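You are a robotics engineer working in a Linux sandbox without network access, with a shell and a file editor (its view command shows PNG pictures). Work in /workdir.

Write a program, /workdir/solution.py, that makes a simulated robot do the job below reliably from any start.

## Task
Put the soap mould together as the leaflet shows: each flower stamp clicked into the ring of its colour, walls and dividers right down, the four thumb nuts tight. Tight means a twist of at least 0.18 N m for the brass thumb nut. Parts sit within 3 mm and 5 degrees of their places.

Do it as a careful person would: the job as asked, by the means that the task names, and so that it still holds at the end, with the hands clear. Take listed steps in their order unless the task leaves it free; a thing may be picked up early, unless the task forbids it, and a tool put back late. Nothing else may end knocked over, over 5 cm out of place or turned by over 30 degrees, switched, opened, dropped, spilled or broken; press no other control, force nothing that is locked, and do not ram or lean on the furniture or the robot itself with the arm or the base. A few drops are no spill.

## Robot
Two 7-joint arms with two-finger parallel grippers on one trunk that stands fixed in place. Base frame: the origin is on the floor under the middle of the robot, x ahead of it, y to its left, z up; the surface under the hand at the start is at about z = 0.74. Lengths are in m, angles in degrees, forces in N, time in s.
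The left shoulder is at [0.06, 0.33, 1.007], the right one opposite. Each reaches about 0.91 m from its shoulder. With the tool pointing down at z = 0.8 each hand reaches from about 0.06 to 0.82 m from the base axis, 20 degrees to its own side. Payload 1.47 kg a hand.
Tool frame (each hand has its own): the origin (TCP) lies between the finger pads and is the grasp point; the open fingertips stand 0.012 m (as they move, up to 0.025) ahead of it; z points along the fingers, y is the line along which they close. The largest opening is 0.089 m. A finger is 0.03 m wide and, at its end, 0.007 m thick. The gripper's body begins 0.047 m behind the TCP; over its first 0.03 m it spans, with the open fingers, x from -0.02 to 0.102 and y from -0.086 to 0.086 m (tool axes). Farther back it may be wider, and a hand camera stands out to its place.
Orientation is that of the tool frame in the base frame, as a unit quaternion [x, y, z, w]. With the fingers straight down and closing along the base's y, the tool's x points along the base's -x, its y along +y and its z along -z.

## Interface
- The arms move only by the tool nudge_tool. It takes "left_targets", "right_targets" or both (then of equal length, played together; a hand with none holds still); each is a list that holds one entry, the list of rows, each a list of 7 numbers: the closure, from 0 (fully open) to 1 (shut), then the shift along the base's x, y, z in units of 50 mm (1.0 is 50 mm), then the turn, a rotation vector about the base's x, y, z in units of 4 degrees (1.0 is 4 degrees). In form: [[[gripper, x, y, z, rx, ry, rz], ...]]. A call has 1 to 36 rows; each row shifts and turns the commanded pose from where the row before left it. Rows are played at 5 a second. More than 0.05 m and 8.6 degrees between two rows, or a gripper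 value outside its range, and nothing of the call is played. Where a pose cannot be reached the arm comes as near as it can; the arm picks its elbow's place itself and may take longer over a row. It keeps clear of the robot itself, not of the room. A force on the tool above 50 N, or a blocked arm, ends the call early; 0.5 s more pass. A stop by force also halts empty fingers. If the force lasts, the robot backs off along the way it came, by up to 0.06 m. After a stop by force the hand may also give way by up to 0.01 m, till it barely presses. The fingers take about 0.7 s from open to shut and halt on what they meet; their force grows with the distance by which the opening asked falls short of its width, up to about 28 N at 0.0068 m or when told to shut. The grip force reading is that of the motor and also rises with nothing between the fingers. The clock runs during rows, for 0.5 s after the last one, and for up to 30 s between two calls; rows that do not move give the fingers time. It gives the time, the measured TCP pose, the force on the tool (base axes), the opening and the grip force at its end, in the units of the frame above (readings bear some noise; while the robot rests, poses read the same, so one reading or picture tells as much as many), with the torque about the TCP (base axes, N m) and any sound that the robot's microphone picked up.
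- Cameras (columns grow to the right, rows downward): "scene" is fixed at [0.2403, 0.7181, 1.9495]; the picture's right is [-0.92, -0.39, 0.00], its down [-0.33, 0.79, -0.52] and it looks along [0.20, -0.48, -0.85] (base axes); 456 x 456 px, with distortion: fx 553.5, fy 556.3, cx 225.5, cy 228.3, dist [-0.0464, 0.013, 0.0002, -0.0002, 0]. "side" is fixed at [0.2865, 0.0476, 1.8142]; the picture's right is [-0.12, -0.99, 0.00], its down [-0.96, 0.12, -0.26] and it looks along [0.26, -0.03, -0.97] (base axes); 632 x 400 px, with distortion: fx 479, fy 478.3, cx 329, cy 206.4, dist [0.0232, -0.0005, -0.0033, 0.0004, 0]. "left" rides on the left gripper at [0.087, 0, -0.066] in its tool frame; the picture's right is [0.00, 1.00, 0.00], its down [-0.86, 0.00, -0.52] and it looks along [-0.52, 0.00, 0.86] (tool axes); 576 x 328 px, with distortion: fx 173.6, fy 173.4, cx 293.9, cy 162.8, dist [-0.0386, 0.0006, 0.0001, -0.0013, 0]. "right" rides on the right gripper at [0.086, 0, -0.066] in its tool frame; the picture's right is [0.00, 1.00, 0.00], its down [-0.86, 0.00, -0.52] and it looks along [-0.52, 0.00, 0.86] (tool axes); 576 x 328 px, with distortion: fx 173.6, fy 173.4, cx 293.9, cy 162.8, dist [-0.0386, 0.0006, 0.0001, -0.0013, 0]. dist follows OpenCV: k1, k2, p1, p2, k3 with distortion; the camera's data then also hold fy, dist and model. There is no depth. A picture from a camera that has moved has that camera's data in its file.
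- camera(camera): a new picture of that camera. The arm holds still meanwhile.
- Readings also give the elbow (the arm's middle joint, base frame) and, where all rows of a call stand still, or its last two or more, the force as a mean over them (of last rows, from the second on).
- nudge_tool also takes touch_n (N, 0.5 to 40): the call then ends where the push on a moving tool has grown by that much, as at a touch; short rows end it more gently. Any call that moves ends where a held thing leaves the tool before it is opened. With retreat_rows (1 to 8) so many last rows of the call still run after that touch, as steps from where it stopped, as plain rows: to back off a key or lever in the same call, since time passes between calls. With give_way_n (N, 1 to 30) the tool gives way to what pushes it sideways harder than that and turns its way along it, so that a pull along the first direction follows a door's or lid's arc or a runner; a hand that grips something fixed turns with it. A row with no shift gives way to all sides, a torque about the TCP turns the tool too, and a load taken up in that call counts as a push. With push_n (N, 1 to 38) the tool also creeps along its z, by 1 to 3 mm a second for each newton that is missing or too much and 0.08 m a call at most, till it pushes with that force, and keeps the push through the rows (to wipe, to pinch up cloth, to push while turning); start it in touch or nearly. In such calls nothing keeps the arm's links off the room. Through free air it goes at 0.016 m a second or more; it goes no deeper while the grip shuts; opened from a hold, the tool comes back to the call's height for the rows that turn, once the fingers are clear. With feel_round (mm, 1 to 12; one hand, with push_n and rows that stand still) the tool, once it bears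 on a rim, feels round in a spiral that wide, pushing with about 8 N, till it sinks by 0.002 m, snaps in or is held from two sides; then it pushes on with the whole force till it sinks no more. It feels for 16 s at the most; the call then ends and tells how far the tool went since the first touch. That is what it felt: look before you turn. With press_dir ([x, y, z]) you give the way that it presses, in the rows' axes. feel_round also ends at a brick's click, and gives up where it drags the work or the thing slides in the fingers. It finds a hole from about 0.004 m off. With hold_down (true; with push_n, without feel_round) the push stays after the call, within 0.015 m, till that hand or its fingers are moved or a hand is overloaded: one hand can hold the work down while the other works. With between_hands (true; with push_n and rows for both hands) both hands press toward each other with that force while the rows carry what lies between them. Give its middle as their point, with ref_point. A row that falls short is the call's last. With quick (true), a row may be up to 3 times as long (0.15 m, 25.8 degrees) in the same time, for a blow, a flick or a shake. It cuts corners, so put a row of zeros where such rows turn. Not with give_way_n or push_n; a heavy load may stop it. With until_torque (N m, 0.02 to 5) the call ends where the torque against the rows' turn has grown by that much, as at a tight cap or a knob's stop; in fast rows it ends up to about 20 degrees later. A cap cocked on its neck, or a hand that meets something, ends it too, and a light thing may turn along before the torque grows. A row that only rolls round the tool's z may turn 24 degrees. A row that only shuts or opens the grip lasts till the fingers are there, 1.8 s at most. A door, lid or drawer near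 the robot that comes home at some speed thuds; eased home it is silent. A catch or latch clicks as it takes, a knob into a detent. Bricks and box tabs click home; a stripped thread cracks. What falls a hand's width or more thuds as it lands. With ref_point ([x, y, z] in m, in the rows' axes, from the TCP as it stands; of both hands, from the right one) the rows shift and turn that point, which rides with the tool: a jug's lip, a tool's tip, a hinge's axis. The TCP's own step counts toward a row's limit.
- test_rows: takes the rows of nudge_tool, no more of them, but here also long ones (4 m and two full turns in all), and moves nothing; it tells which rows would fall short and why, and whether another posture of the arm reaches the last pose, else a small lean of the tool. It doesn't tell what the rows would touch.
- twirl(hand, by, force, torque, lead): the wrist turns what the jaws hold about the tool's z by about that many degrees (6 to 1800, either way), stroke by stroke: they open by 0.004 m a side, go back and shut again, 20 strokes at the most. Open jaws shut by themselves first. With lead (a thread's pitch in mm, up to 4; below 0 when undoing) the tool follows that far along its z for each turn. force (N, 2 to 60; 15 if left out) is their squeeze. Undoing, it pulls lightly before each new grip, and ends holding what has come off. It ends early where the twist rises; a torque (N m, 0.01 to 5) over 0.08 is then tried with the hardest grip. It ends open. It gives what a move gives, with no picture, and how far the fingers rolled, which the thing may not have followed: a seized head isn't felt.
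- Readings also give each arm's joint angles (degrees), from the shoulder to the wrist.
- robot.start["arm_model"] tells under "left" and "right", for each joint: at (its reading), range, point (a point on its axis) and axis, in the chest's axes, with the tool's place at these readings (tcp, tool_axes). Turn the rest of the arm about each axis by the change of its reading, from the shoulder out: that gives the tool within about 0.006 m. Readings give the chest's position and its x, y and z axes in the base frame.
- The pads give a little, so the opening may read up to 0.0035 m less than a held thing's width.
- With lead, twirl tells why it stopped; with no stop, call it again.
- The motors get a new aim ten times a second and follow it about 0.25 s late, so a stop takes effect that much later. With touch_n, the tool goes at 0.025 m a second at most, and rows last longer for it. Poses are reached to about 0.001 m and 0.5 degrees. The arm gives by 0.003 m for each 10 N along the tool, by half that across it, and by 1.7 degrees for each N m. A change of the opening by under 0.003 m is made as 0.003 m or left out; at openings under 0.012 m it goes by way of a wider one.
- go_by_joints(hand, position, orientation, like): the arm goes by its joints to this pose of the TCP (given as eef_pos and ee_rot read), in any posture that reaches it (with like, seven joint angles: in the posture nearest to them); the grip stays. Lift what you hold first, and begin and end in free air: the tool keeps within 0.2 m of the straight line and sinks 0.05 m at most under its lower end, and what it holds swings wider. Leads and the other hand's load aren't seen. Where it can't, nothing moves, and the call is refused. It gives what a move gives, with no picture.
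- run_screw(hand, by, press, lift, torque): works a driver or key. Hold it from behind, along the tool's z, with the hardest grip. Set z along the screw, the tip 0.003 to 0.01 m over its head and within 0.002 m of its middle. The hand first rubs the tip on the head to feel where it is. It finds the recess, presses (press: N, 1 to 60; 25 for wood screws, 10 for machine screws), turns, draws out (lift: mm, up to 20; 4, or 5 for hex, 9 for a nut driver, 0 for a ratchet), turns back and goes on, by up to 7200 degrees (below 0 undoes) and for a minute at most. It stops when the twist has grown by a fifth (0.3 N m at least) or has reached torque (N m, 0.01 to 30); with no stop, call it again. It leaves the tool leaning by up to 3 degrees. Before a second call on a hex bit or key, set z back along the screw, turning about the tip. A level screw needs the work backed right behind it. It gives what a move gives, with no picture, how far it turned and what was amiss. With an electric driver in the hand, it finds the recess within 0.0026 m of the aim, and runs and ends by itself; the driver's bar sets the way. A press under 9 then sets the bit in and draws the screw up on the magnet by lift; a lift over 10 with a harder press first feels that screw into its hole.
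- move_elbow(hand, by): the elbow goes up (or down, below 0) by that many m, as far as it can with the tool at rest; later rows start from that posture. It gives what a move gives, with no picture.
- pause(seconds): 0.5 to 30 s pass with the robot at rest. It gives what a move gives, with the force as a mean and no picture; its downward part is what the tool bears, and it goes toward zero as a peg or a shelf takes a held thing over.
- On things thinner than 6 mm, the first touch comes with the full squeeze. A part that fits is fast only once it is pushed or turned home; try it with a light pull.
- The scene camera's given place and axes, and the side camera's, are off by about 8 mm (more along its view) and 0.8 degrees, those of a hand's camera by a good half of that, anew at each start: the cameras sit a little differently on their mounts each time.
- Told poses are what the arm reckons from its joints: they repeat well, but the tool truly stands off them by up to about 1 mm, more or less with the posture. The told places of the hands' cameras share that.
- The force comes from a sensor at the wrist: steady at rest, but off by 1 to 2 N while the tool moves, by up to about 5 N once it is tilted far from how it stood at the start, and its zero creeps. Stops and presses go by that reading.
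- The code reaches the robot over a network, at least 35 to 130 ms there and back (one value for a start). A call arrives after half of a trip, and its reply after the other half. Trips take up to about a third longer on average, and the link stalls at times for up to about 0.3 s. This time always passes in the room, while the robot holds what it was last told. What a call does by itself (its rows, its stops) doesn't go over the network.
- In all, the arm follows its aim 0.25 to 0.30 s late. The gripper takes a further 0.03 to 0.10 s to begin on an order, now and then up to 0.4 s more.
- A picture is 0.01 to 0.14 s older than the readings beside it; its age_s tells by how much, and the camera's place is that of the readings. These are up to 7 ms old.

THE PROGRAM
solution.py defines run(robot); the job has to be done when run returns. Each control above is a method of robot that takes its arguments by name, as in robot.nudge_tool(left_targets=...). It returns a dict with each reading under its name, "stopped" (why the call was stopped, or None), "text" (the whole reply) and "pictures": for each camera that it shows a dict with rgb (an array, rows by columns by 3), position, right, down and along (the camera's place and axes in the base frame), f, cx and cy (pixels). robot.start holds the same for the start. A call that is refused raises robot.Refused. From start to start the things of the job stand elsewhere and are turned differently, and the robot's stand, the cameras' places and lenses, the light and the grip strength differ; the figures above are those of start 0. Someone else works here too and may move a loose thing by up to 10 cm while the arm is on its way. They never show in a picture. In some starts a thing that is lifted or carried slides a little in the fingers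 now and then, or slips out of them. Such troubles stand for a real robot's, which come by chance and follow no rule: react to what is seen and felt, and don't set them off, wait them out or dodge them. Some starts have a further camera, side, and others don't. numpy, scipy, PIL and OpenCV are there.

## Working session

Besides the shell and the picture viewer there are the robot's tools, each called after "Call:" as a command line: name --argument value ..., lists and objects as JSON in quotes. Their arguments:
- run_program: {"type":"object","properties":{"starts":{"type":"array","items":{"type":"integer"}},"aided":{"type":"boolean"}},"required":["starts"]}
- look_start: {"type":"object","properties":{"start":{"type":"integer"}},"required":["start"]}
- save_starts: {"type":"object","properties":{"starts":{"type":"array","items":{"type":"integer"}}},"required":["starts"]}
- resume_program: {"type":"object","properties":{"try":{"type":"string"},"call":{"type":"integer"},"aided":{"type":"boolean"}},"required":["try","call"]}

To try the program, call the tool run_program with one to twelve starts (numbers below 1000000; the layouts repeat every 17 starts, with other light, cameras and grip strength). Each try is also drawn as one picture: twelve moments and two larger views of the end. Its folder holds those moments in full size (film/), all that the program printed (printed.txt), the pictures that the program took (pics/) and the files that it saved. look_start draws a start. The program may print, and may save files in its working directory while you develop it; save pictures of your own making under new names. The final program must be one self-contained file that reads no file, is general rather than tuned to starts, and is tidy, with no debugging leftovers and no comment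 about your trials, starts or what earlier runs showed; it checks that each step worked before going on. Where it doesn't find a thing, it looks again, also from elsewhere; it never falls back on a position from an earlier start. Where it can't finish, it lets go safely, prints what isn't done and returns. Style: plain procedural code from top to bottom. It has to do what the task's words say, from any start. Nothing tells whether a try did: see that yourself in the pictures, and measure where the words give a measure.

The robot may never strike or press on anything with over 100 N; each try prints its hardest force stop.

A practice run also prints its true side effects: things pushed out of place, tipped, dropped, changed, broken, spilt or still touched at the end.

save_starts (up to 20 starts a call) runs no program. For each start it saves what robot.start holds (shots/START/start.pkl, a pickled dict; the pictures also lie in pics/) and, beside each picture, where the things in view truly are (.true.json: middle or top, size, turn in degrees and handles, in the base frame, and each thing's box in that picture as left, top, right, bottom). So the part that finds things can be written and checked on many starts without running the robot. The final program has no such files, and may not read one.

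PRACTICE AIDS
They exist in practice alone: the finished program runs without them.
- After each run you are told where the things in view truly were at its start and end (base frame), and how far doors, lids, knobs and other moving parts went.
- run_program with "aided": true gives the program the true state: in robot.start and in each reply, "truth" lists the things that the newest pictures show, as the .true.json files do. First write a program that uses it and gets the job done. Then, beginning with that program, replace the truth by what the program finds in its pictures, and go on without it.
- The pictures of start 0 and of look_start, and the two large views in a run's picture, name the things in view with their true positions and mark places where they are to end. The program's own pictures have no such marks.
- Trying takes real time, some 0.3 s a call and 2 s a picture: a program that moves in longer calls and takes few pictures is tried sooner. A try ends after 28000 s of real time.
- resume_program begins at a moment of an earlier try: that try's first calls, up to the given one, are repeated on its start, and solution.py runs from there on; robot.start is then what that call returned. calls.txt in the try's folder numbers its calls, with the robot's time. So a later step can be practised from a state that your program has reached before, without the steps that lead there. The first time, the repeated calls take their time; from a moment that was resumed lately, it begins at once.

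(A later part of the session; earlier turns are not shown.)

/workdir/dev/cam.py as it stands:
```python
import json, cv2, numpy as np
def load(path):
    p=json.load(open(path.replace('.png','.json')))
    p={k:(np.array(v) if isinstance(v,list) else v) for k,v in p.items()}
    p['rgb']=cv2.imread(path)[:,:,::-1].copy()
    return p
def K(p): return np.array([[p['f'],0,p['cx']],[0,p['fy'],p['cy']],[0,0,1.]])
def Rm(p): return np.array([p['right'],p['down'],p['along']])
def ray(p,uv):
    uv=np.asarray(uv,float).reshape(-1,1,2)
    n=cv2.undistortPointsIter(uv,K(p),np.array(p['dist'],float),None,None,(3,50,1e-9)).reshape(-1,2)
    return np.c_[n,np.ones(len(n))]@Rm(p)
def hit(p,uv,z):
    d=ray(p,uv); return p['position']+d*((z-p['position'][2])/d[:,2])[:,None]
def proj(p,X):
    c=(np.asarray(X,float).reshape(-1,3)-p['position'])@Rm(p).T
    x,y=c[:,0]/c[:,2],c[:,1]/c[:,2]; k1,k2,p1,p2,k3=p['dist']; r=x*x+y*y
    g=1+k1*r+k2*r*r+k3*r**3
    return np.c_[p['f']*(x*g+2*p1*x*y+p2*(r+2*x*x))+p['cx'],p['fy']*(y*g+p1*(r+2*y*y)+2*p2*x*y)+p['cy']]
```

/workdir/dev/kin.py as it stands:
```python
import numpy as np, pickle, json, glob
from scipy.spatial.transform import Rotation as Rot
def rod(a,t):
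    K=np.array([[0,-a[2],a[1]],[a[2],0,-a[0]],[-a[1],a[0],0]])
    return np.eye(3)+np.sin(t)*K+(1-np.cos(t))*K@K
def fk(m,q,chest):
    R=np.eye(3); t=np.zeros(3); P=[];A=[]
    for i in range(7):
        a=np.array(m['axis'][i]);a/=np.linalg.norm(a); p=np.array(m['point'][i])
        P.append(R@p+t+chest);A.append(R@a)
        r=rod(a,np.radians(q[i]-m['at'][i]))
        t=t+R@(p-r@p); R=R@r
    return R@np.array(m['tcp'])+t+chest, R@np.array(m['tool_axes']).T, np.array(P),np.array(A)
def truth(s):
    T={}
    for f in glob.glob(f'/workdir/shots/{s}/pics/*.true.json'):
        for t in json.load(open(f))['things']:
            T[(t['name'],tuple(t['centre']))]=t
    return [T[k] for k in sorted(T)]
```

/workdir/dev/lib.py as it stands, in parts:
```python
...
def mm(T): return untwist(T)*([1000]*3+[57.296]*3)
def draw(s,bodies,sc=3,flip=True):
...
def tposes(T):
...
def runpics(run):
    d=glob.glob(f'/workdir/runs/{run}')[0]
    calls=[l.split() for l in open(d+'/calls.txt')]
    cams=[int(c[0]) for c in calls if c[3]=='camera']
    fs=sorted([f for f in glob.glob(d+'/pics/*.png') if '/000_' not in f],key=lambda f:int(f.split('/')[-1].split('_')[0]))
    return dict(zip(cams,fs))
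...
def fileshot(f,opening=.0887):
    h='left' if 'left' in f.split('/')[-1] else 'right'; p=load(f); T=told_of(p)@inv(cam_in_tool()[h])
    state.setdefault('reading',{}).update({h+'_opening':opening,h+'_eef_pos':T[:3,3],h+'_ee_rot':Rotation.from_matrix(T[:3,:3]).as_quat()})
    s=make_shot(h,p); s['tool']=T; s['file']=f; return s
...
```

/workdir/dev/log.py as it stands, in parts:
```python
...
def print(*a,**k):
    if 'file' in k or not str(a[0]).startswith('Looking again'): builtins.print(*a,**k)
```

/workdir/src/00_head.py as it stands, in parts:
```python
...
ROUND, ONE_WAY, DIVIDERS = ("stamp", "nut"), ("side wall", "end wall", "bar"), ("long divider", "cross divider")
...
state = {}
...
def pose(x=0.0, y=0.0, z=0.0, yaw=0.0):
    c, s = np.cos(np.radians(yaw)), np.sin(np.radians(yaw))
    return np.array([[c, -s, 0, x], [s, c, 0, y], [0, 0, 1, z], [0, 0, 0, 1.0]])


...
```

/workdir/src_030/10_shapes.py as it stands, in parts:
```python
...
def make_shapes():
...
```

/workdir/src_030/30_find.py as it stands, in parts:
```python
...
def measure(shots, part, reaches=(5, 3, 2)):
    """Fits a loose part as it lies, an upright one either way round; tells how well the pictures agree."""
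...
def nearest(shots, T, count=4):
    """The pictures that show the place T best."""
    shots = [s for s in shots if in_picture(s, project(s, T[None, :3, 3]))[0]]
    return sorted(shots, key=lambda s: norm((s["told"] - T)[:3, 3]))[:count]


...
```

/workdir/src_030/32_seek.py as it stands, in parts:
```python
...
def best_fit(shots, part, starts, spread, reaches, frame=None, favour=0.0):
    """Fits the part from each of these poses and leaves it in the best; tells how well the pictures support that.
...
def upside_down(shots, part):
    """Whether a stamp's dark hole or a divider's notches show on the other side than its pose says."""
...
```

```bash
cd /workdir; cat dev/lib.py; cat dev/build.sh; cat dev/ed.py; cat dev/log.py; ls runs | tail -80; ls /tmp/sv_* | head -80
```

```text
import glob,pickle,time,sys
src=''.join(open(f).read() for f in sorted(glob.glob('/workdir/src/*.py')))
exec(compile(src,'all_src','exec'))
from kin import truth
np.set_printoptions(precision=2,suppress=True,linewidth=170)
def reset():
    state.update(shapes=make_shapes(),bodies=[],mount={h:np.eye(4) for h in SIDE}); state['table tint']={}
def mm(T): return untwist(T)*([1000]*3+[57.296]*3)
def draw(s,bodies,sc=3,flip=True):
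    im=cv2.resize(s['image'][:,:,::-1].clip(0,255).astype(np.uint8),None,fx=sc,fy=sc,interpolation=cv2.INTER_CUBIC)
    for b in bodies:
        E,uv,n=visible_edges(s,b)
        if not len(uv): continue
        off,g=seek_edges(s,E,uv,n,2)
        for p,o,gg in zip(uv,off,g):
            cv2.circle(im,tuple(np.rint(((p+.5)*sc-.5)*16).astype(int)),14,(255,0,0) if gg<=5 else (0,255,0) if abs(o)<.8 else (0,0,255),-1,cv2.LINE_AA,4)
    return im[::-1,::-1].copy() if flip else im
def tposes(T):
    out=[]
    for t in T:
        x,y,z=t['centre']; a=t['yaw']; n=t['name']
        k='board' if 'board' in n else 'side wall' if 'side' in n else 'end wall' if 'end' in n else 'bar' if 'bar' in n else 'long divider' if 'long div' in n else 'cross divider' if 'cross' in n else 'stamp'
        P=pose(x,y,.76 if k=='board' else t['foot_top_z'][0],a)
        if k=='bar': P=P@pose(yaw=90)
        out.append((k,n,P))
    return out
from cam import load
def survey_shots(s):
    f=glob.glob(f'/workdir/runs/008_start{s}/survey.pkl')
    if f: return [make_shot(h,p) for h,p in pickle.load(open(f[0],'rb'))[0]]
    fs=[f for f in sorted(glob.glob(f'/workdir/runs/017_start{s}/pics/*.png')) if '/000_' not in f][:10]
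    return [make_shot('left' if 'left' in f else 'right',load(f)) for f in fs]
STARTS=list(range(17,28))+[30,31,32,33]
def calibrated(s):
    reset(); shots=survey_shots(s)
    for h in SIDE: learn_table_tint(h,[q for q in shots if q['hand']==h])
    c=candidates(shots,'board','brown',1); b=dict(kind='board',pose=pose(c[0][1],c[0][2],.76,c[0][3])); state['bodies']=[b]; state['board']=b
    fit(shots,[([b],(20,20,.01,.01,.01,5))],(10,10,7,5,3,2,2),['left','right'])
    return shots
def runpics(run):
    d=glob.glob(f'/workdir/runs/{run}')[0]
    calls=[l.split() for l in open(d+'/calls.txt')]
    cams=[int(c[0]) for c in calls if c[3]=='camera']
    fs=sorted([f for f in glob.glob(d+'/pics/*.png') if '/000_' not in f],key=lambda f:int(f.split('/')[-1].split('_')[0]))
    return dict(zip(cams,fs))
def runshot(run,n):
    f=runpics(run)[n]; return make_shot('left' if 'left' in f.split('/')[-1] else 'right',load(f))
def runstate(run,n):
    state.clear(); state.update(pickle.load(open(glob.glob(f'/workdir/runs/{run}')[0]+f'/state{n}.pkl','rb'))); state['shapes']=make_shapes()
def masked(s,bodies,sc=2):
    im=draw(s,bodies,sc,False); m=cv2.resize((~s['clear']).astype(np.uint8),None,fx=sc,fy=sc,interpolation=0)>0; im[m]=im[m]*.7+np.array([60,0,60]); return im[::-1,::-1].copy()
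def unpack(f):
    d=pickle.load(open(f,'rb')); state.clear(); state.update(d['state']); state['shapes']=make_shapes(); state.setdefault('tried',[]); shots=[]
    for h,p,o,T in d['pics']:
        state['reading']={h+'_opening':o,h+'_eef_pos':T[:3,3],h+'_ee_rot':Rotation.from_matrix(T[:3,:3]).as_quat()}
        shots.append(make_shot(h,dict(p,rgb=cv2.imdecode(p['rgb'],1))))
    state['reading']=d['reading']; return d,shots
def plan_view(extra=(),f='/workdir/dev/v.png'):
    im=np.uint8((state['table']>0)[...,None]*np.array([90,120,90])); im=cv2.resize(im,None,fx=1,fy=1)
    for b in state['bodies']:
        cv2.polylines(im,[cv2.convexHull(np.rint((outline(b)[:,:2]-MAP_CORNER)/CELL).astype(np.int32))],True,(255,255,255),1)
    for p in extra: cv2.circle(im,tuple(np.rint((np.array(p[:2])-MAP_CORNER)/CELL).astype(int)),2,(0,0,255),-1)
    cv2.imwrite(f,im.transpose(1,0,2)[::-1,::-1])
def fix_table():
    if 'table' in state and state['table'].dtype==bool: state['table']=CELL*distance_transform_edt(state['table'])
_rs,_up=runstate,unpack
def runstate(*a): _rs(*a); fix_table()
def unpack(f): r=_up(f); fix_table(); return r
def told_of(p):
    T=np.eye(4); T[:3,:3]=Rotation.from_matrix(np.array([p[k] for k in('right','down','along')]).T).as_matrix(); T[:3,3]=p['position']; return T
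@cache
def cam_in_tool():
    C={}
    for f in glob.glob('/workdir/runs/029_start197/[lrt][or][aou]*.pkl'):
        for h,p,o,T in pickle.load(open(f,'rb'))['pics']: C.setdefault(h,[]).append(untwist(inv(T)@told_of(p)))
    return {h:twist(np.median(v,0)) for h,v in C.items()}
def fileshot(f,opening=.0887):
    h='left' if 'left' in f.split('/')[-1] else 'right'; p=load(f); T=told_of(p)@inv(cam_in_tool()[h])
    state.setdefault('reading',{}).update({h+'_opening':opening,h+'_eef_pos':T[:3,3],h+'_ee_rot':Rotation.from_matrix(T[:3,:3]).as_quat()})
    s=make_shot(h,p); s['tool']=T; s['file']=f; return s
def replay_survey(run):
    state.clear(); reset(); state.update(lost=[],tried=[],setbacks=0,random=np.random.default_rng(0),part=None); fs=list(runpics(run).values()); got=[]
    def lf(h,views):
        state['busy']=h; r=[fileshot(fs.pop(0)) for _ in views]; got.extend(r); return r
    survey.__globals__['look_from']=lf; survey(); return got
#!/bin/sh
cd /workdir; cat src/*.py "$@" > solution.py; python3 -m py_compile solution.py
import re
def sub(f,a,b,n=1):
    f='/workdir/'+('src/' if f[0].isdigit() else '')+f; s=open(f).read(); assert a in s,(f,a); open(f,'w').write(s.replace(a,b,n))
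def func(name,new):
    import glob
    for f in sorted(glob.glob('/workdir/src/*.py')):
        s=open(f).read(); m=re.search(r'^def %s\(.*?(?=^def |^@cache|^# -----|\Z)'%name,s,re.S|re.M)
        if m:
            tail='\n\n\n' if m.end()<len(s) or not f.endswith('job.py') else '\n'
            open(f,'w').write(s[:m.start()]+(new.strip('\n')+tail if new else '')+s[m.end():]); return
    raise KeyError(name)
def show(*names):
    import glob
    s=''.join(open(f).read() for f in sorted(glob.glob('/workdir/src/*.py')))
    for name in names: print(re.search(r'^def %s\(.*?(?=^def |^@cache|^# -----|\Z)'%name,s,re.S|re.M).group(0).rstrip()+'\n')
if __name__=='__main__':
    import sys; show(*sys.argv[1:])


# ================= dev logging
import pickle, time, traceback
np.set_printoptions(precision=1,suppress=True,linewidth=250)
N=[0]; SKIP_TWIRL=False
def mm(T): return untwist(T)*([1000]*3+[57.296]*3)
def P(T): return '(%.1f %.1f %.1f y%.1f)'%(*(T[:3,3]*1000),yaw_of(T))
def note(*a): print('#%d t%.0f'%(N[0],state['reading']['t']),*a,flush=True,file=open('log.txt','a'))
def extra(r):
    return ' / '.join(l for l in r['text'].split('\n') if not l.startswith(('left_','right_','t:','chest','pictures','left joints','right joints'))).replace('; the commanded pose now lies on the row\'s line, as far along as the tool got','')[:400]
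def hook(name):
    def deco(f):
        old=globals()[name]; globals()[name]=lambda *a,**k: f(old,*a,**k)
    return deco
TRACE=[]
@hook('call')
def _(old,name,**k):
    N[0]+=1; r=old(name,**k); e=extra(r) if name!='camera' else ''
    h=state['busy'] or 'left'
    if e: note('   !',name,P(tool(h)),'o%.1f'%(read(h,'opening')*1000),e)
    TRACE.append((tool(h)[2,3]*1000,*read(h,'wrist_force')))
    return r
SH=[]
@hook('agreement')
def _(old,shots,b):
    r=old(shots,b); SH.append((b['kind'],r)); return r
@hook('measure')
def _(old,shots,b,reaches=(5,3,2)):
    T=b['pose']; SH.clear(); r=old(shots,b,reaches)
    if len(reaches)==4 or len(shots)==6 and r<.8: note('   measure',b['kind'],mm(inv(T)@b['pose'])[[0,1,2,5]],*['%.2f/%d'%x for _,x in SH])
    return r
@hook('measure_mould')
def _(old,shots,groups=()):
    T=state['board']['pose']; Ts=[g[0][0]['pose'] for g in groups]; r=old(shots,groups)
    note('   mould',mm(inv(T)@state['board']['pose'])[[0,1,2,5]],'%.2f'%r,*['| %s %s %.2f/%d'%(g[0][0]['kind'],mm(inv(t)@g[0][0]['pose']),*agreement(shots,g[0][0])) for g,t in zip(groups,Ts)])
    return r
@hook('calibrate')
def _(old,h,shots):
    r=old(h,shots); note('calibrate',h,'%.2f'%r,mm(state['mount'][h]),P(state['board']['pose'])); return r
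@hook('survey')
def _(old):
    t=time.process_time(); old(); note('survey cpu%.0f'%(time.process_time()-t),state['rings'][::2],*['%s %.0f,%.0f,%.0f;'%(b['kind'],*b['pose'][:2,3]*1000,yaw_of(b['pose'])) for b in state['bodies']],'LOST',[b['kind'] for b in state['lost']])
@hook('bear_down')
def _(old,h,force,floor):
    TRACE.clear(); z=read(h,'wrist_force'); old(h,force,floor); T=np.array(TRACE); T[:,1:]-=z
    note('   bear',force,'floor%.1f'%(floor*1000),'end',P(tool(h)),'side%.1f'%norm(T[:,1:3],axis=1).max(),'n%d'%len(T),' '.join('%.1f:%.0f'%(a,d) for a,b,c,d in T[-9:]))
def saver():
    pickle.dump({k:v for k,v in state.items() if k not in('robot','reading','shapes')},open('state%d.pkl'%N[0],'wb'))
def Q(p): return '%s %s @%s %s'%(p['kind'],p.get('colour','')[:3],np.rint(centre(p)*1000).astype(int),np.rint(attitude(p['pose'])).astype(int))
def W(w):
    T=inv(w['held']); return '%s c%.1f g%s tilt%.0f o%.0f'%(w['hand'],w['cost'],P(w['grip']),np.degrees(np.arccos(np.clip(-w['grip'][2,2],-1,1))),w['opening']*1000)+(' <= '+W(w['first']) if 'first' in w else '')
@hook('fit_part')
def _(old,part,way,place):
    note('== FIT',Q(part),'->',P(state['board']['pose']@place),W(way)); return old(part,way,place)
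@hook('shift_part')
def _(old,part,way,spot):
    note('== SHIFT',Q(part),'->',Q(dict(part,pose=spot)),W(way)); return old(part,way,spot)
@hook('do_next')
def _(old):
    saver(); return old()
@hook('shift_board')
def _(old,goal):
    note('== BOARD',P(state['board']['pose']),'->',P(goal)); old(goal); note('   board at',P(state['board']['pose']))
@hook('spans')
def _(old,h,t):
    r=old(h,t)
    if not r: note('   NOT HELD o%.1f'%(read(h,'opening')*1000))
    return r
@hook('seek')
def _(old,shots,part,around):
    t=time.process_time(); r=old(shots,part,around); note('   seek',r,Q(part),'%.2f/%d'%agreement(shots,part),'cpu%.0f'%(time.process_time()-t)); return r
@hook('look_round')
def _(old,point):
    r=old(point); note('== ROUND',np.rint(np.array(point[:2])*1000)); keep('round',6,point=point); return r
@hook('fit_load')
def _(old,shots,h):
    p=state['load'][h]
    try: return old(shots,h)
    finally:
        d=mm(inv(tool(h))@p['pose']@inv(p['way']['held'])); a=agreement(shots,p); note('   load',d,'%.2f/%d'%a)
        if a[0]<.65 or abs(d).max()>2.5: keep('load',len(shots))
@hook('set_posture')
def _(old,h,g):
    q=read(h,'joint angles')[0]
    if abs(q)>85 and N[0]>3: note('== POSTURE',h,q)
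    return old(h,g)
@hook('put_back')
def _(old,h):
    note('== PUT BACK',h); return old(h)
@hook('hand_over')
def _(old,part,way):
    note('== HAND OVER'); saver(); return old(part,way)
_init=Trouble.__init__
def _t(self,*a): _init(self,*a); note('TROUBLE',a[0].split(';')[0].replace('arm did not get to its place ',''),[f.name for f in traceback.extract_stack()[4:-1] if f.name not in('_','<lambda>')][-5:]); keep('trouble',3)
Trouble.__init__=_t
PICS={}
@hook('make_shot')
def _(old,h,p):
    PICS[N[0]]=(h,dict(p,rgb=cv2.imencode('.png',np.asarray(p['rgb']))[1]),float(read(h,'opening')),tool(h))
    for k in sorted(PICS)[:-30]: del PICS[k]
    return old(h,p)
def keep(tag,count,**more):
    pickle.dump(dict(pics=[PICS[k] for k in sorted(PICS)[-count:]],state={k:v for k,v in state.items() if k not in('robot','shapes','reading')},
                     reading={k:v for k,v in state['reading'].items() if k!='pictures'},**more),open('%s%d.pkl'%(tag,N[0]),'wb'))
import builtins
def print(*a,**k):
    if 'file' in k or not str(a[0]).startswith('Looking again'): builtins.print(*a,**k)
020_start108
020_start109
020_start110
020_start111
021_start119
021_start120
021_start121
021_start123
021_start130
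021_start131
022_start121
023_start121
024_start121
024_start122
024_start124
024_start130
025_start121
025_start122
025_start124
026_start122
027_start136
027_start137
027_start140
027_start141
027_start142
027_start143
027_start144
027_start145
027_start148
027_start149
027_start150
027_start151
028_start170
028_start171
028_start172
028_start173
028_start174
028_start175
028_start176
028_start177
028_start178
028_start179
028_start180
028_start181
029_start182
029_start183
029_start184
029_start185
029_start186
029_start187
029_start190
029_start192
029_start193
029_start194
029_start196
029_start197
030_start204
030_start205
030_start206
030_start207
030_start208
030_start209
030_start210
030_start211
030_start216
030_start217
030_start218
030_start220
031_start170007
031_start1705
031_start1716
031_start212
031_start213
031_start214
031_start215
031_start219
031_start3406
031_start51000
031_start68001
031_start85010
/tmp/sv_027_start136.pkl
/tmp/sv_027_start137.pkl
/tmp/sv_027_start140.pkl
/tmp/sv_027_start141.pkl
/tmp/sv_027_start142.pkl
/tmp/sv_027_start143.pkl
/tmp/sv_027_start144.pkl
/tmp/sv_027_start145.pkl
/tmp/sv_027_start148.pkl
/tmp/sv_027_start149.pkl
/tmp/sv_027_start150.pkl
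/tmp/sv_027_start151.pkl
/tmp/sv_028_start170.pkl
/tmp/sv_028_start171.pkl
/tmp/sv_028_start172.pkl
/tmp/sv_028_start173.pkl
/tmp/sv_028_start174.pkl
/tmp/sv_028_start175.pkl
/tmp/sv_028_start176.pkl
/tmp/sv_028_start177.pkl
/tmp/sv_028_start178.pkl
/tmp/sv_028_start179.pkl
/tmp/sv_028_start180.pkl
/tmp/sv_028_start181.pkl
/tmp/sv_029_start182.pkl
/tmp/sv_029_start183.pkl
/tmp/sv_029_start184.pkl
/tmp/sv_029_start185.pkl
/tmp/sv_029_start186.pkl
/tmp/sv_029_start187.pkl
/tmp/sv_029_start190.pkl
/tmp/sv_029_start192.pkl
/tmp/sv_029_start193.pkl
/tmp/sv_029_start194.pkl
/tmp/sv_029_start196.pkl
/tmp/sv_029_start197.pkl
/tmp/sv_030_start204.pkl
/tmp/sv_030_start205.pkl
/tmp/sv_030_start206.pkl
/tmp/sv_030_start207.pkl
/tmp/sv_030_start208.pkl
/tmp/sv_030_start209.pkl
/tmp/sv_030_start210.pkl
/tmp/sv_030_start211.pkl
/tmp/sv_030_start216.pkl
/tmp/sv_030_start217.pkl
/tmp/sv_030_start218.pkl
/tmp/sv_030_start220.pkl
/tmp/sv_031_start170007.pkl
/tmp/sv_031_start1705.pkl
/tmp/sv_031_start1716.pkl
/tmp/sv_031_start212.pkl
/tmp/sv_031_start213.pkl
/tmp/sv_031_start214.pkl
/tmp/sv_031_start215.pkl
/tmp/sv_031_start219.pkl
/tmp/sv_031_start3406.pkl
/tmp/sv_031_start51000.pkl
/tmp/sv_031_start68001.pkl
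/tmp/sv_031_start85010.pkl
```

View /workdir/dev/v.png

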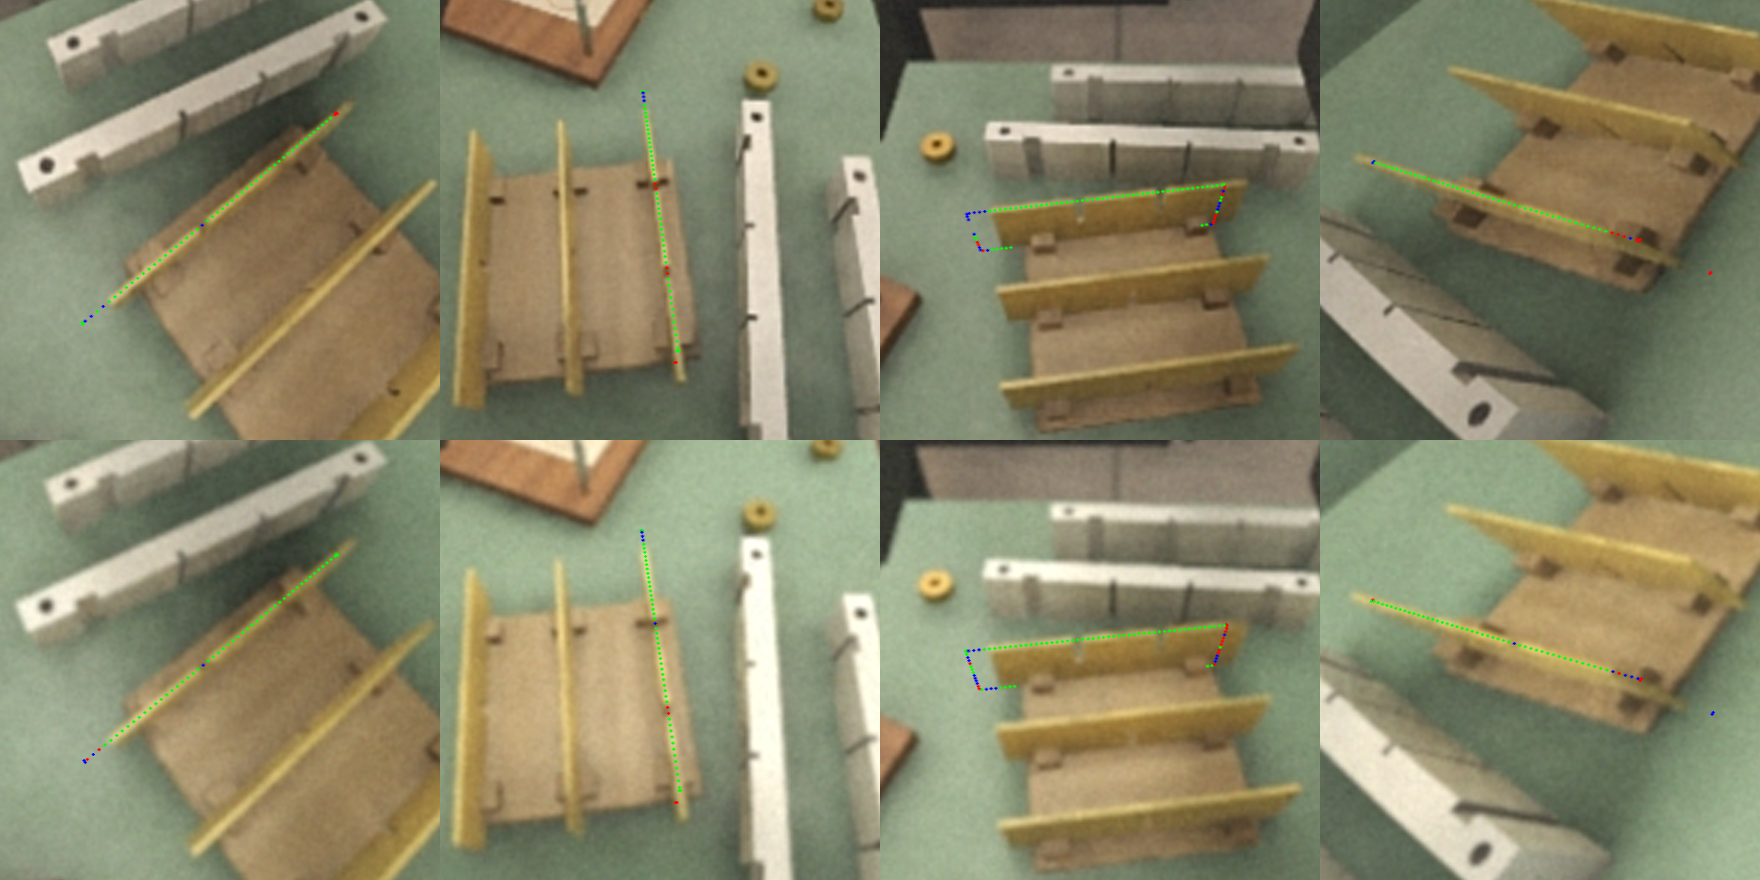

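```bash
cd /workdir/dev; cat t_resurvey.py; cat kin.py | head -40; cat > t_div0.py <<'E'
from lib import *
rows={}
for f in sorted(glob.glob('/tmp/sv_*.pkl')):
    d=pickle.load(open(f,'rb')); s=int(f.split('start')[1][:-4]); 
    st=d if 'bodies' in d else d[0]
    T=[(k,P) for k,n,P in tposes(truth(s%17)) if k in DIVIDERS]
    out=[]
    for k,P in T:
        b=min((b for b in st['bodies'] if b['kind'] in DIVIDERS),key=lambda b:abs((inv(P)@b['pose'])[1,3]) if k=='long divider' or 1 else 0)
        b=min((b for b in st['bodies'] if b['kind'] in DIVIDERS),key=lambda b:norm((P-b['pose'])[:2,3]))
        e=(inv(b['pose'])@P)[:3,3]*1000
        out.append('%s %5.1f %4.1f'%('ok' if b['kind']==k else 'XX',e[0],e[1]))
    rows.setdefault(s%17,[]).append('%2d %6d '%(s%17,s)+' | '.join(out))
for k in sorted(rows): print('\n'.join(rows[k]))
E
OMP_NUM_THREADS=1 python3 t_div0.py
```

```text
from lib import *
import os
rs=sorted(d.split('/')[-1] for d in glob.glob('/workdir/runs/02[789]*')+glob.glob('/workdir/runs/03*'))[::-1]
for run in rs[int(sys.argv[1])::2]:
    f='/tmp/sv_%s.pkl'%run
    if os.path.exists(f): continue
    sh=replay_survey(run); pickle.dump({k:v for k,v in state.items() if k not in('shapes',)},open(f,'wb'))
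    D=sorted([b for b in state['bodies'] if b['kind'] in DIVIDERS],key=lambda b:b['pose'][0,3])
    print(run,*['%s %.0f'%(b['kind'][0],notches_show(sh,b)) for b in D],[b['kind'] for b in state['lost']],flush=True)
import numpy as np, pickle, json, glob
from scipy.spatial.transform import Rotation as Rot
def rod(a,t):
    K=np.array([[0,-a[2],a[1]],[a[2],0,-a[0]],[-a[1],a[0],0]])
    return np.eye(3)+np.sin(t)*K+(1-np.cos(t))*K@K
def fk(m,q,chest):
    R=np.eye(3); t=np.zeros(3); P=[];A=[]
    for i in range(7):
        a=np.array(m['axis'][i]);a/=np.linalg.norm(a); p=np.array(m['point'][i])
        P.append(R@p+t+chest);A.append(R@a)
        r=rod(a,np.radians(q[i]-m['at'][i]))
        t=t+R@(p-r@p); R=R@r
    return R@np.array(m['tcp'])+t+chest, R@np.array(m['tool_axes']).T, np.array(P),np.array(A)
def truth(s):
    T={}
    for f in glob.glob(f'/workdir/shots/{s}/pics/*.true.json'):
        for t in json.load(open(f))['things']:
            T[(t['name'],tuple(t['centre']))]=t
    return [T[k] for k in sorted(T)]
 0    136 ok   0.5 -0.6 | ok   0.7 -0.5 | ok   3.0  0.1
 0    170 ok   1.2 -0.5 | ok   0.2 -0.8 | ok   2.5  0.3
 0    187 ok   0.2 -0.4 | ok  -0.4 -0.5 | ok   2.3  0.4
 0    204 ok   5.2 -1.5 | ok   1.7 -1.4 | ok   3.0 -0.4
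 0  51000 ok  -1.1  1.1 | ok  -0.8  1.3 | ok   1.3  1.7
 1    137 ok   0.1  0.2 | ok   0.5 -0.5 | ok  -2.3 -0.1
 1    171 ok  -2.0  0.2 | ok  -1.6 -0.3 | ok  -3.7 -0.2
 1    205 ok  -0.0  0.4 | ok  -0.1 -0.2 | ok  -2.4 -0.4
 1  68001 ok  -0.2 -0.6 | ok  -0.1 -1.0 | ok  -2.6 -0.9
 2    172 ok  -0.3 -1.1 | ok  -0.0 -1.1 | ok   2.1 -0.8
 2    206 ok  -0.4 -0.5 | ok  -0.7 -0.7 | ok   1.3 -0.4
 3    173 ok   0.4  0.6 | ok  -1.6  0.0 | ok   2.3  0.2
 3    190 ok   1.2  0.3 | ok  -0.5 -0.3 | ok   2.6  0.3
 3    207 ok   0.3  0.5 | ok  -0.7 -0.2 | ok   2.1  0.5
 4    140 ok  -0.3 -0.5 | ok   3.6 -0.1 | ok   2.4  0.0
 4    174 ok   0.6  0.0 | ok   1.0  0.5 | ok   4.5  0.3
 4    208 ok   0.7 -1.1 | ok   1.0 -0.5 | ok   2.9 -0.4
 5    141 ok  -1.3  0.7 | ok  -1.7  0.4 | ok   0.9 -0.1
 5    175 ok   0.1  1.2 | ok  -0.2  0.8 | ok   2.1  0.4
 5    192 ok   0.2  0.2 | ok  -0.1  0.0 | ok   2.3 -0.6
 5    209 ok  -0.2 -1.5 | ok  -0.3 -1.7 | ok   0.6 -2.2
 5   1705 ok   0.5  0.1 | ok   0.5 -0.2 | ok   2.7 -0.7
 6    142 ok  -0.1 -0.2 | ok  -0.1 -0.3 | ok   3.3 -0.3
 6    176 ok  -0.1 -0.5 | ok  -0.1 -0.4 | ok   3.0 -0.3
 6    193 ok   3.5 -0.7 | ok  -1.5 -0.5 | ok   2.5 -0.4
 6    210 ok  -0.3 -0.1 | ok  -0.1  0.1 | ok  -1.8 -0.0
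 6   3406 ok   0.5  0.1 | ok   1.9  0.7 | ok   0.3  0.9
 7    143 ok   1.0 -0.1 | ok  -0.6  0.8 | ok   2.3  0.5
 7    177 ok   8.8  0.1 | ok  -1.1  0.9 | ok   2.5  0.4
 7    194 ok   8.4 -0.2 | ok   0.0  0.5 | ok   2.7  0.3
 7    211 ok  -0.5 -1.0 | ok  -0.2 -0.3 | ok   1.7 -0.5
 7 170007 ok   7.2 -0.4 | ok  -0.7  0.6 | ok   1.7  0.1
 8    144 ok   0.1 -0.8 | ok  -0.6  0.3 | ok  -3.1 -0.2
 8    178 ok  -0.2 -0.6 | ok  -0.3 -0.1 | ok   2.4 -0.0
 8    212 ok   0.1 -0.2 | ok   0.1  0.8 | ok   2.8  0.1
 9    145 ok   0.2  0.5 | ok   0.2  0.3 | ok   2.2  0.2
 9    179 ok  -0.1  0.6 | ok  -0.4  0.4 | ok   2.0  0.2
 9    196 ok  -0.1  0.0 | ok  -0.4 -0.4 | ok   1.5 -0.5
 9    213 ok   0.6 -0.2 | ok   0.4 -0.5 | ok   2.8 -0.7
10    180 ok  -0.4  0.9 | ok   0.6  0.4 | ok   2.4  0.4
10    197 ok  -0.5 -0.6 | ok   0.2 -1.2 | ok  14.4 -1.1
10    214 ok  -0.4 -0.0 | ok   0.4 -0.7 | ok   1.9 -0.6
10  85010 ok   7.2 -0.7 | ok   1.0 -1.4 | ok  15.5 -1.4
11    181 ok   0.2  0.5 | ok   0.0  0.3 | ok   2.4 -0.9
11    215 ok  -0.2  0.8 | ok  -0.5  0.4 | ok   1.3 -0.9
12    148 ok   0.4 -0.8 | ok   0.7 -0.7 | ok   4.2 -1.1
12    182 ok  -0.4  0.1 | ok  -0.6  0.0 | ok   1.9 -0.5
12    216 ok  -0.9  0.3 | ok  -0.9  0.3 | ok   1.5 -0.0
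13    149 ok   0.5  0.3 | ok  -0.4  0.0 | ok   2.4  0.2
13    183 ok   0.8  0.3 | ok  -0.1  0.3 | ok   2.4 -0.3
13    217 ok   1.8 -0.7 | ok   0.7 -0.7 | ok   3.0 -1.0
14    150 ok   0.0  0.7 | ok   8.0  0.3 | ok   2.5  1.0
14    184 ok   8.0  0.4 | ok  -0.3  0.0 | ok   1.8  0.8
14    218 ok  -0.9 -0.5 | ok  -1.1 -1.0 | ok   1.4 -0.2
15    151 ok   1.1  0.1 | ok   0.8  0.3 | ok   3.2  0.4
15    185 ok  -1.0 -0.7 | ok   8.4 -0.6 | ok   1.3 -0.5
15    219 ok   8.2 -0.3 | ok  -1.1 -0.1 | ok   1.7  0.0
16    186 ok   0.9 -0.8 | ok   0.5  0.0 | ok  -2.3 -0.8
16    220 ok   1.8 -0.0 | ok   1.5  0.5 | ok   3.1  0.0
16   1716 ok  -0.2 -0.2 | ok  -0.5  0.6 | ok   0.8 -0.2
```

```bash
cd /workdir/dev; cat >> lib.py <<'E'
def cached_survey(run):
    state.clear(); state.update(pickle.load(open('/tmp/sv_%s.pkl'%run,'rb'))); state['shapes']=make_shapes()
    return [fileshot(f) for f in list(runpics(run).values())[:18]]
SURVEYS=[f[8:-4] for f in sorted(glob.glob('/tmp/sv_*.pkl'),key=lambda f:int(f.split('start')[1][:-4])%17)]
E
cat > t_div1.py <<'E'
from lib import *
for run in SURVEYS[int(sys.argv[1])::2]:
    sh=cached_survey(run); s=int(run.split('start')[1]); out=[]
    for k,n,P in tposes(truth(s%17)):
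        if k not in DIVIDERS: continue
        b=min((b for b in state['bodies'] if b['kind'] in DIVIDERS),key=lambda b:norm((P-b['pose'])[:2,3]))
        e0=(inv(b['pose'])@P)[0,3]*1000
        m=best_fit(nearest(sh,b['pose']),b,[b['pose']@pose(x) for x in (0,-.007,.007,-.014,.014)],(5,5,.3,.01,.01,3),(5,3,2))
        e=(inv(b['pose'])@P)[:3,3]*1000
        out.append('%5.1f -> %5.1f %4.1f %.2f'%(e0,e[0],e[1],m))
    print('%2d %6d '%(s%17,s)+' | '.join(out),flush=True)
E
export OMP_NUM_THREADS=1; python3 t_div1.py 0 > /tmp/a0 & python3 t_div1.py 1 > /tmp/a1; wait; sort -n /tmp/a0 /tmp/a1
```

```text
 0    136   0.5 ->   0.6 -0.6 0.83 |   0.7 ->   0.5 -0.4 0.86 |   3.0 ->   0.6  0.1 0.78
 0    170   1.2 ->   1.8 -0.6 0.80 |   0.2 ->   0.5 -0.9 0.85 |   2.5 ->  -0.1  0.4 0.78
 0    187   0.2 ->  -0.0 -0.4 0.87 |  -0.4 ->  -0.5 -0.5 0.86 |   2.3 ->  -0.2  0.4 0.81
 0    204   5.2 ->   1.5 -1.5 0.59 |   1.7 ->   1.7 -1.4 0.84 |   3.0 ->   1.5 -0.4 0.67
 0  51000  -1.1 ->  -0.0  1.1 0.63 |  -0.8 ->  -0.8  1.3 0.83 |   1.3 ->  -0.9  1.7 0.57
 1    137   0.1 ->   0.1  0.1 0.84 |   0.5 ->   0.5 -0.5 0.81 |  -2.3 ->  -0.1 -0.1 0.84
 1    171  -2.0 ->  -2.0  0.2 0.80 |  -1.6 ->  -1.6 -0.3 0.74 |  -3.7 ->  -1.8 -0.2 0.85
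 1    205  -0.0 ->  -0.1  0.4 0.84 |  -0.1 ->  -0.3 -0.2 0.82 |  -2.4 ->   0.0 -0.4 0.82
 1  68001  -0.2 ->  -0.3 -0.6 0.82 |  -0.1 ->   0.3 -1.0 0.79 |  -2.6 ->  -0.2 -0.9 0.82
 2    172  -0.3 ->  -0.3 -1.1 0.83 |  -0.0 ->   0.0 -1.0 0.77 |   2.1 ->   0.1 -0.8 0.80
 2    206  -0.4 ->  -0.4 -0.5 0.74 |  -0.7 ->  -0.8 -0.6 0.81 |   1.3 ->  -0.5 -0.4 0.77
 3    173   0.4 ->   0.3  0.6 0.73 |  -1.6 ->  -1.1  0.0 0.77 |   2.3 ->  -0.2  0.2 0.74
 3    190   1.2 ->   1.3  0.3 0.87 |  -0.5 ->  -0.5 -0.3 0.77 |   2.6 ->   0.2  0.3 0.77
 3    207   0.3 ->   0.4  0.5 0.86 |  -0.7 ->  -0.7 -0.3 0.86 |   2.1 ->  -0.2  0.5 0.77
 4    140  -0.3 ->  -0.3 -0.5 0.80 |   3.6 ->   0.3 -0.1 0.77 |   2.4 ->   0.1  0.0 0.74
 4    174   0.6 ->   0.6  0.0 0.80 |   1.0 ->   1.0  0.5 0.66 |   4.5 ->   4.5  0.2 0.71
 4    208   0.7 ->   0.7 -1.1 0.81 |   1.0 ->   1.0 -0.6 0.84 |   2.9 ->   0.4 -0.4 0.75
 5    141  -1.3 ->  -1.3  0.7 0.74 |  -1.7 ->  -1.7  0.4 0.81 |   0.9 ->  -1.6 -0.1 0.71
 5    175   0.1 ->   0.1  1.2 0.85 |  -0.2 ->  -0.2  0.8 0.85 |   2.1 ->  -0.4  0.4 0.79
 5    192   0.2 ->   0.2  0.2 0.84 |  -0.1 ->  -0.1  0.0 0.84 |   2.3 ->  -0.2 -0.6 0.81
 5    209  -0.2 ->  -0.2 -1.5 0.83 |  -0.3 ->  -0.3 -1.7 0.82 |   0.6 ->  -0.5 -2.1 0.71
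 5   1705   0.5 ->   0.5  0.1 0.85 |   0.5 ->   0.5 -0.1 0.83 |   2.7 ->   0.2 -0.7 0.80
 6    142  -0.1 ->  -0.4 -0.2 0.80 |  -0.1 ->  -0.1 -0.3 0.80 |   3.3 ->   1.0 -0.2 0.74
 6    176  -0.1 ->  -0.1 -0.5 0.80 |  -0.1 ->  -0.1 -0.4 0.80 |   3.0 ->   0.6 -0.3 0.73
 6    193   3.5 ->  -0.9 -0.8 0.82 |  -1.5 ->  -1.5 -0.5 0.75 |   2.5 ->  -0.1 -0.3 0.70
 6    210  -0.3 ->  -0.2 -0.1 0.82 |  -0.1 ->  -0.1  0.1 0.81 |  -1.8 ->   0.6 -0.0 0.80
 6   3406   0.5 ->   1.3  0.6 0.63 |   1.9 ->   1.9  0.7 0.69 |   0.3 ->   3.1  0.4 0.60
 7    143   1.0 ->   0.3 -0.1 0.82 |  -0.6 ->  -0.5  0.8 0.81 |   2.3 ->  -0.4  0.5 0.75
 7    177   8.8 ->   0.5  0.1 0.59 |  -1.1 ->  -0.9  0.9 0.81 |   2.5 ->  -0.1  0.4 0.62
 7    194   8.4 ->   0.9 -0.1 0.80 |   0.0 ->   0.1  0.5 0.80 |   2.7 ->   0.2  0.3 0.77
 7    211  -0.5 ->  -0.5 -1.0 0.84 |  -0.2 ->  -0.2 -0.3 0.82 |   1.7 ->  -0.6 -0.4 0.77
 7 170007   7.2 ->  -0.8 -0.4 0.85 |  -0.7 ->  -0.8  0.5 0.83 |   1.7 ->  -0.6  0.1 0.78
 8    144   0.1 ->   0.1 -0.8 0.87 |  -0.6 ->  -0.6  0.3 0.83 |  -3.1 ->  -0.3 -0.2 0.79
 8    178  -0.2 ->  -0.2 -0.6 0.84 |  -0.3 ->  -0.3 -0.1 0.83 |   2.4 ->   0.3  0.0 0.80
 8    212   0.1 ->   0.1 -0.2 0.86 |   0.1 ->  -0.3  1.0 0.86 |   2.8 ->   0.3  0.2 0.80
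 9    145   0.2 ->   0.2  0.5 0.82 |   0.2 ->   0.2  0.3 0.85 |   2.2 ->  -0.5  0.2 0.77
 9    179  -0.1 ->  -0.2  0.6 0.84 |  -0.4 ->  -0.4  0.4 0.84 |   2.0 ->  -0.6  0.1 0.79
 9    196  -0.1 ->  -0.1  0.0 0.81 |  -0.4 ->  -0.4 -0.4 0.82 |   1.5 ->  -0.9 -0.5 0.79
 9    213   0.6 ->   0.5 -0.2 0.84 |   0.4 ->   0.4 -0.5 0.84 |   2.8 ->  -0.0 -0.6 0.80
10    180  -0.4 ->  -0.4  0.9 0.79 |   0.6 ->   0.5  0.4 0.79 |   2.4 ->   0.1  0.4 0.80
10    197  -0.5 ->  -0.5 -0.6 0.77 |   0.2 ->   0.2 -1.2 0.77 |  14.4 ->   0.1 -1.1 0.80
10    214  -0.4 ->  -0.4 -0.0 0.81 |   0.4 ->   0.4 -0.7 0.81 |   1.9 ->  -0.0 -0.6 0.80
10  85010   7.2 ->  -0.0 -0.7 0.77 |   1.0 ->   0.9 -1.4 0.78 |  15.5 ->   0.3 -1.4 0.79
11    181   0.2 ->   0.2  0.4 0.85 |   0.0 ->   0.1  0.3 0.83 |   2.4 ->   0.1 -0.7 0.79
11    215  -0.2 ->  -0.2  0.8 0.70 |  -0.5 ->  -0.5  0.5 0.85 |   1.3 ->  -1.2 -1.0 0.69
12    148   0.4 ->   0.4 -0.8 0.81 |   0.7 ->   0.7 -0.7 0.78 |   4.2 ->   0.7 -1.1 0.65
12    182  -0.4 ->  -0.4  0.1 0.81 |  -0.6 ->  -0.5 -0.0 0.80 |   1.9 ->  -2.2 -0.5 0.67
12    216  -0.9 ->  -0.9  0.3 0.80 |  -0.9 ->  -1.0  0.2 0.73 |   1.5 ->   0.6 -0.0 0.69
13    149   0.5 ->   0.5  0.3 0.82 |  -0.4 ->  -0.4  0.0 0.83 |   2.4 ->  -0.0  0.3 0.80
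13    183   0.8 ->   0.9  0.3 0.86 |  -0.1 ->  -0.1  0.3 0.73 |   2.4 ->   0.1 -0.3 0.79
13    217   1.8 ->   1.8 -0.7 0.86 |   0.7 ->   0.5 -0.7 0.81 |   3.0 ->   0.3 -1.0 0.79
14    150   0.0 ->   0.0  0.7 0.78 |   8.0 ->   0.1  0.3 0.82 |   2.5 ->  -0.3  1.0 0.76
14    184   8.0 ->  -0.3  0.4 0.77 |  -0.3 ->  -0.3  0.0 0.69 |   1.8 ->  -0.7  0.8 0.76
14    218  -0.9 ->  -1.0 -0.5 0.77 |  -1.1 ->  -1.0 -1.0 0.74 |   1.4 ->  -1.1 -0.2 0.79
15    151   1.1 ->   1.0  0.1 0.80 |   0.8 ->   0.8  0.2 0.81 |   3.2 ->   0.7  0.3 0.81
15    185  -1.0 ->  -1.0 -0.7 0.80 |   8.4 ->  -1.5 -0.6 0.82 |   1.3 ->  -1.0 -0.5 0.81
15    219   8.2 ->  -0.8 -0.3 0.81 |  -1.1 ->  -1.1 -0.1 0.77 |   1.7 ->  -0.8  0.0 0.80
16    186   0.9 ->   0.9 -0.8 0.82 |   0.5 ->   0.4  0.0 0.82 |  -2.3 ->  -0.2 -0.8 0.81
16    220   1.8 ->   1.8  0.0 0.83 |   1.5 ->   1.5  0.5 0.82 |   3.1 ->   0.7 -0.0 0.80
16   1716  -0.2 ->  -0.1 -0.2 0.82 |  -0.5 ->  -0.5  0.6 0.82 |   0.8 ->  -1.2 -0.3 0.76
```

```bash
cd /workdir/dev; cat > t_div2.py <<'E'
from lib import *
run='031_start85010'; cached_survey(run); P=runpics(run)
state['bodies']=[b for b in state['bodies'] if b['kind'] in DIVIDERS+('rack','nut','bar')]
sh=[fileshot(P[n]) for n in sorted(P) if 487<=n<=497]
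D=[b for b in state['bodies'] if b['kind'] in DIVIDERS]
for b in D:
    T=b['pose']; m=measure(sh,b); print(b['kind'],T[:3,3]*1000,mm(inv(T)@b['pose']),m,upside_down(sh,b))
ims=[draw(s,D,2) for s in sh]
cv2.imwrite('v.png',np.vstack([np.hstack(ims[i:i+2]) for i in (0,2,4)]))
E
OMP_NUM_THREADS=1 python3 t_div2.py
```

```text
cross divider [653.72 405.87 748.29] [ 0.19  4.13 -0.72 -0.    0.   -0.08] 0.8658227848101265 False
long divider [540.63 376.48 747.85] [-0.53 -1.72  0.4   0.    0.    0.05] 0.5214626391096979 True
cross divider [597.19 391.79 747.92] [ 6.98  4.55  0.14 -0.    0.    0.2 ] 0.6741214057507987 False
```

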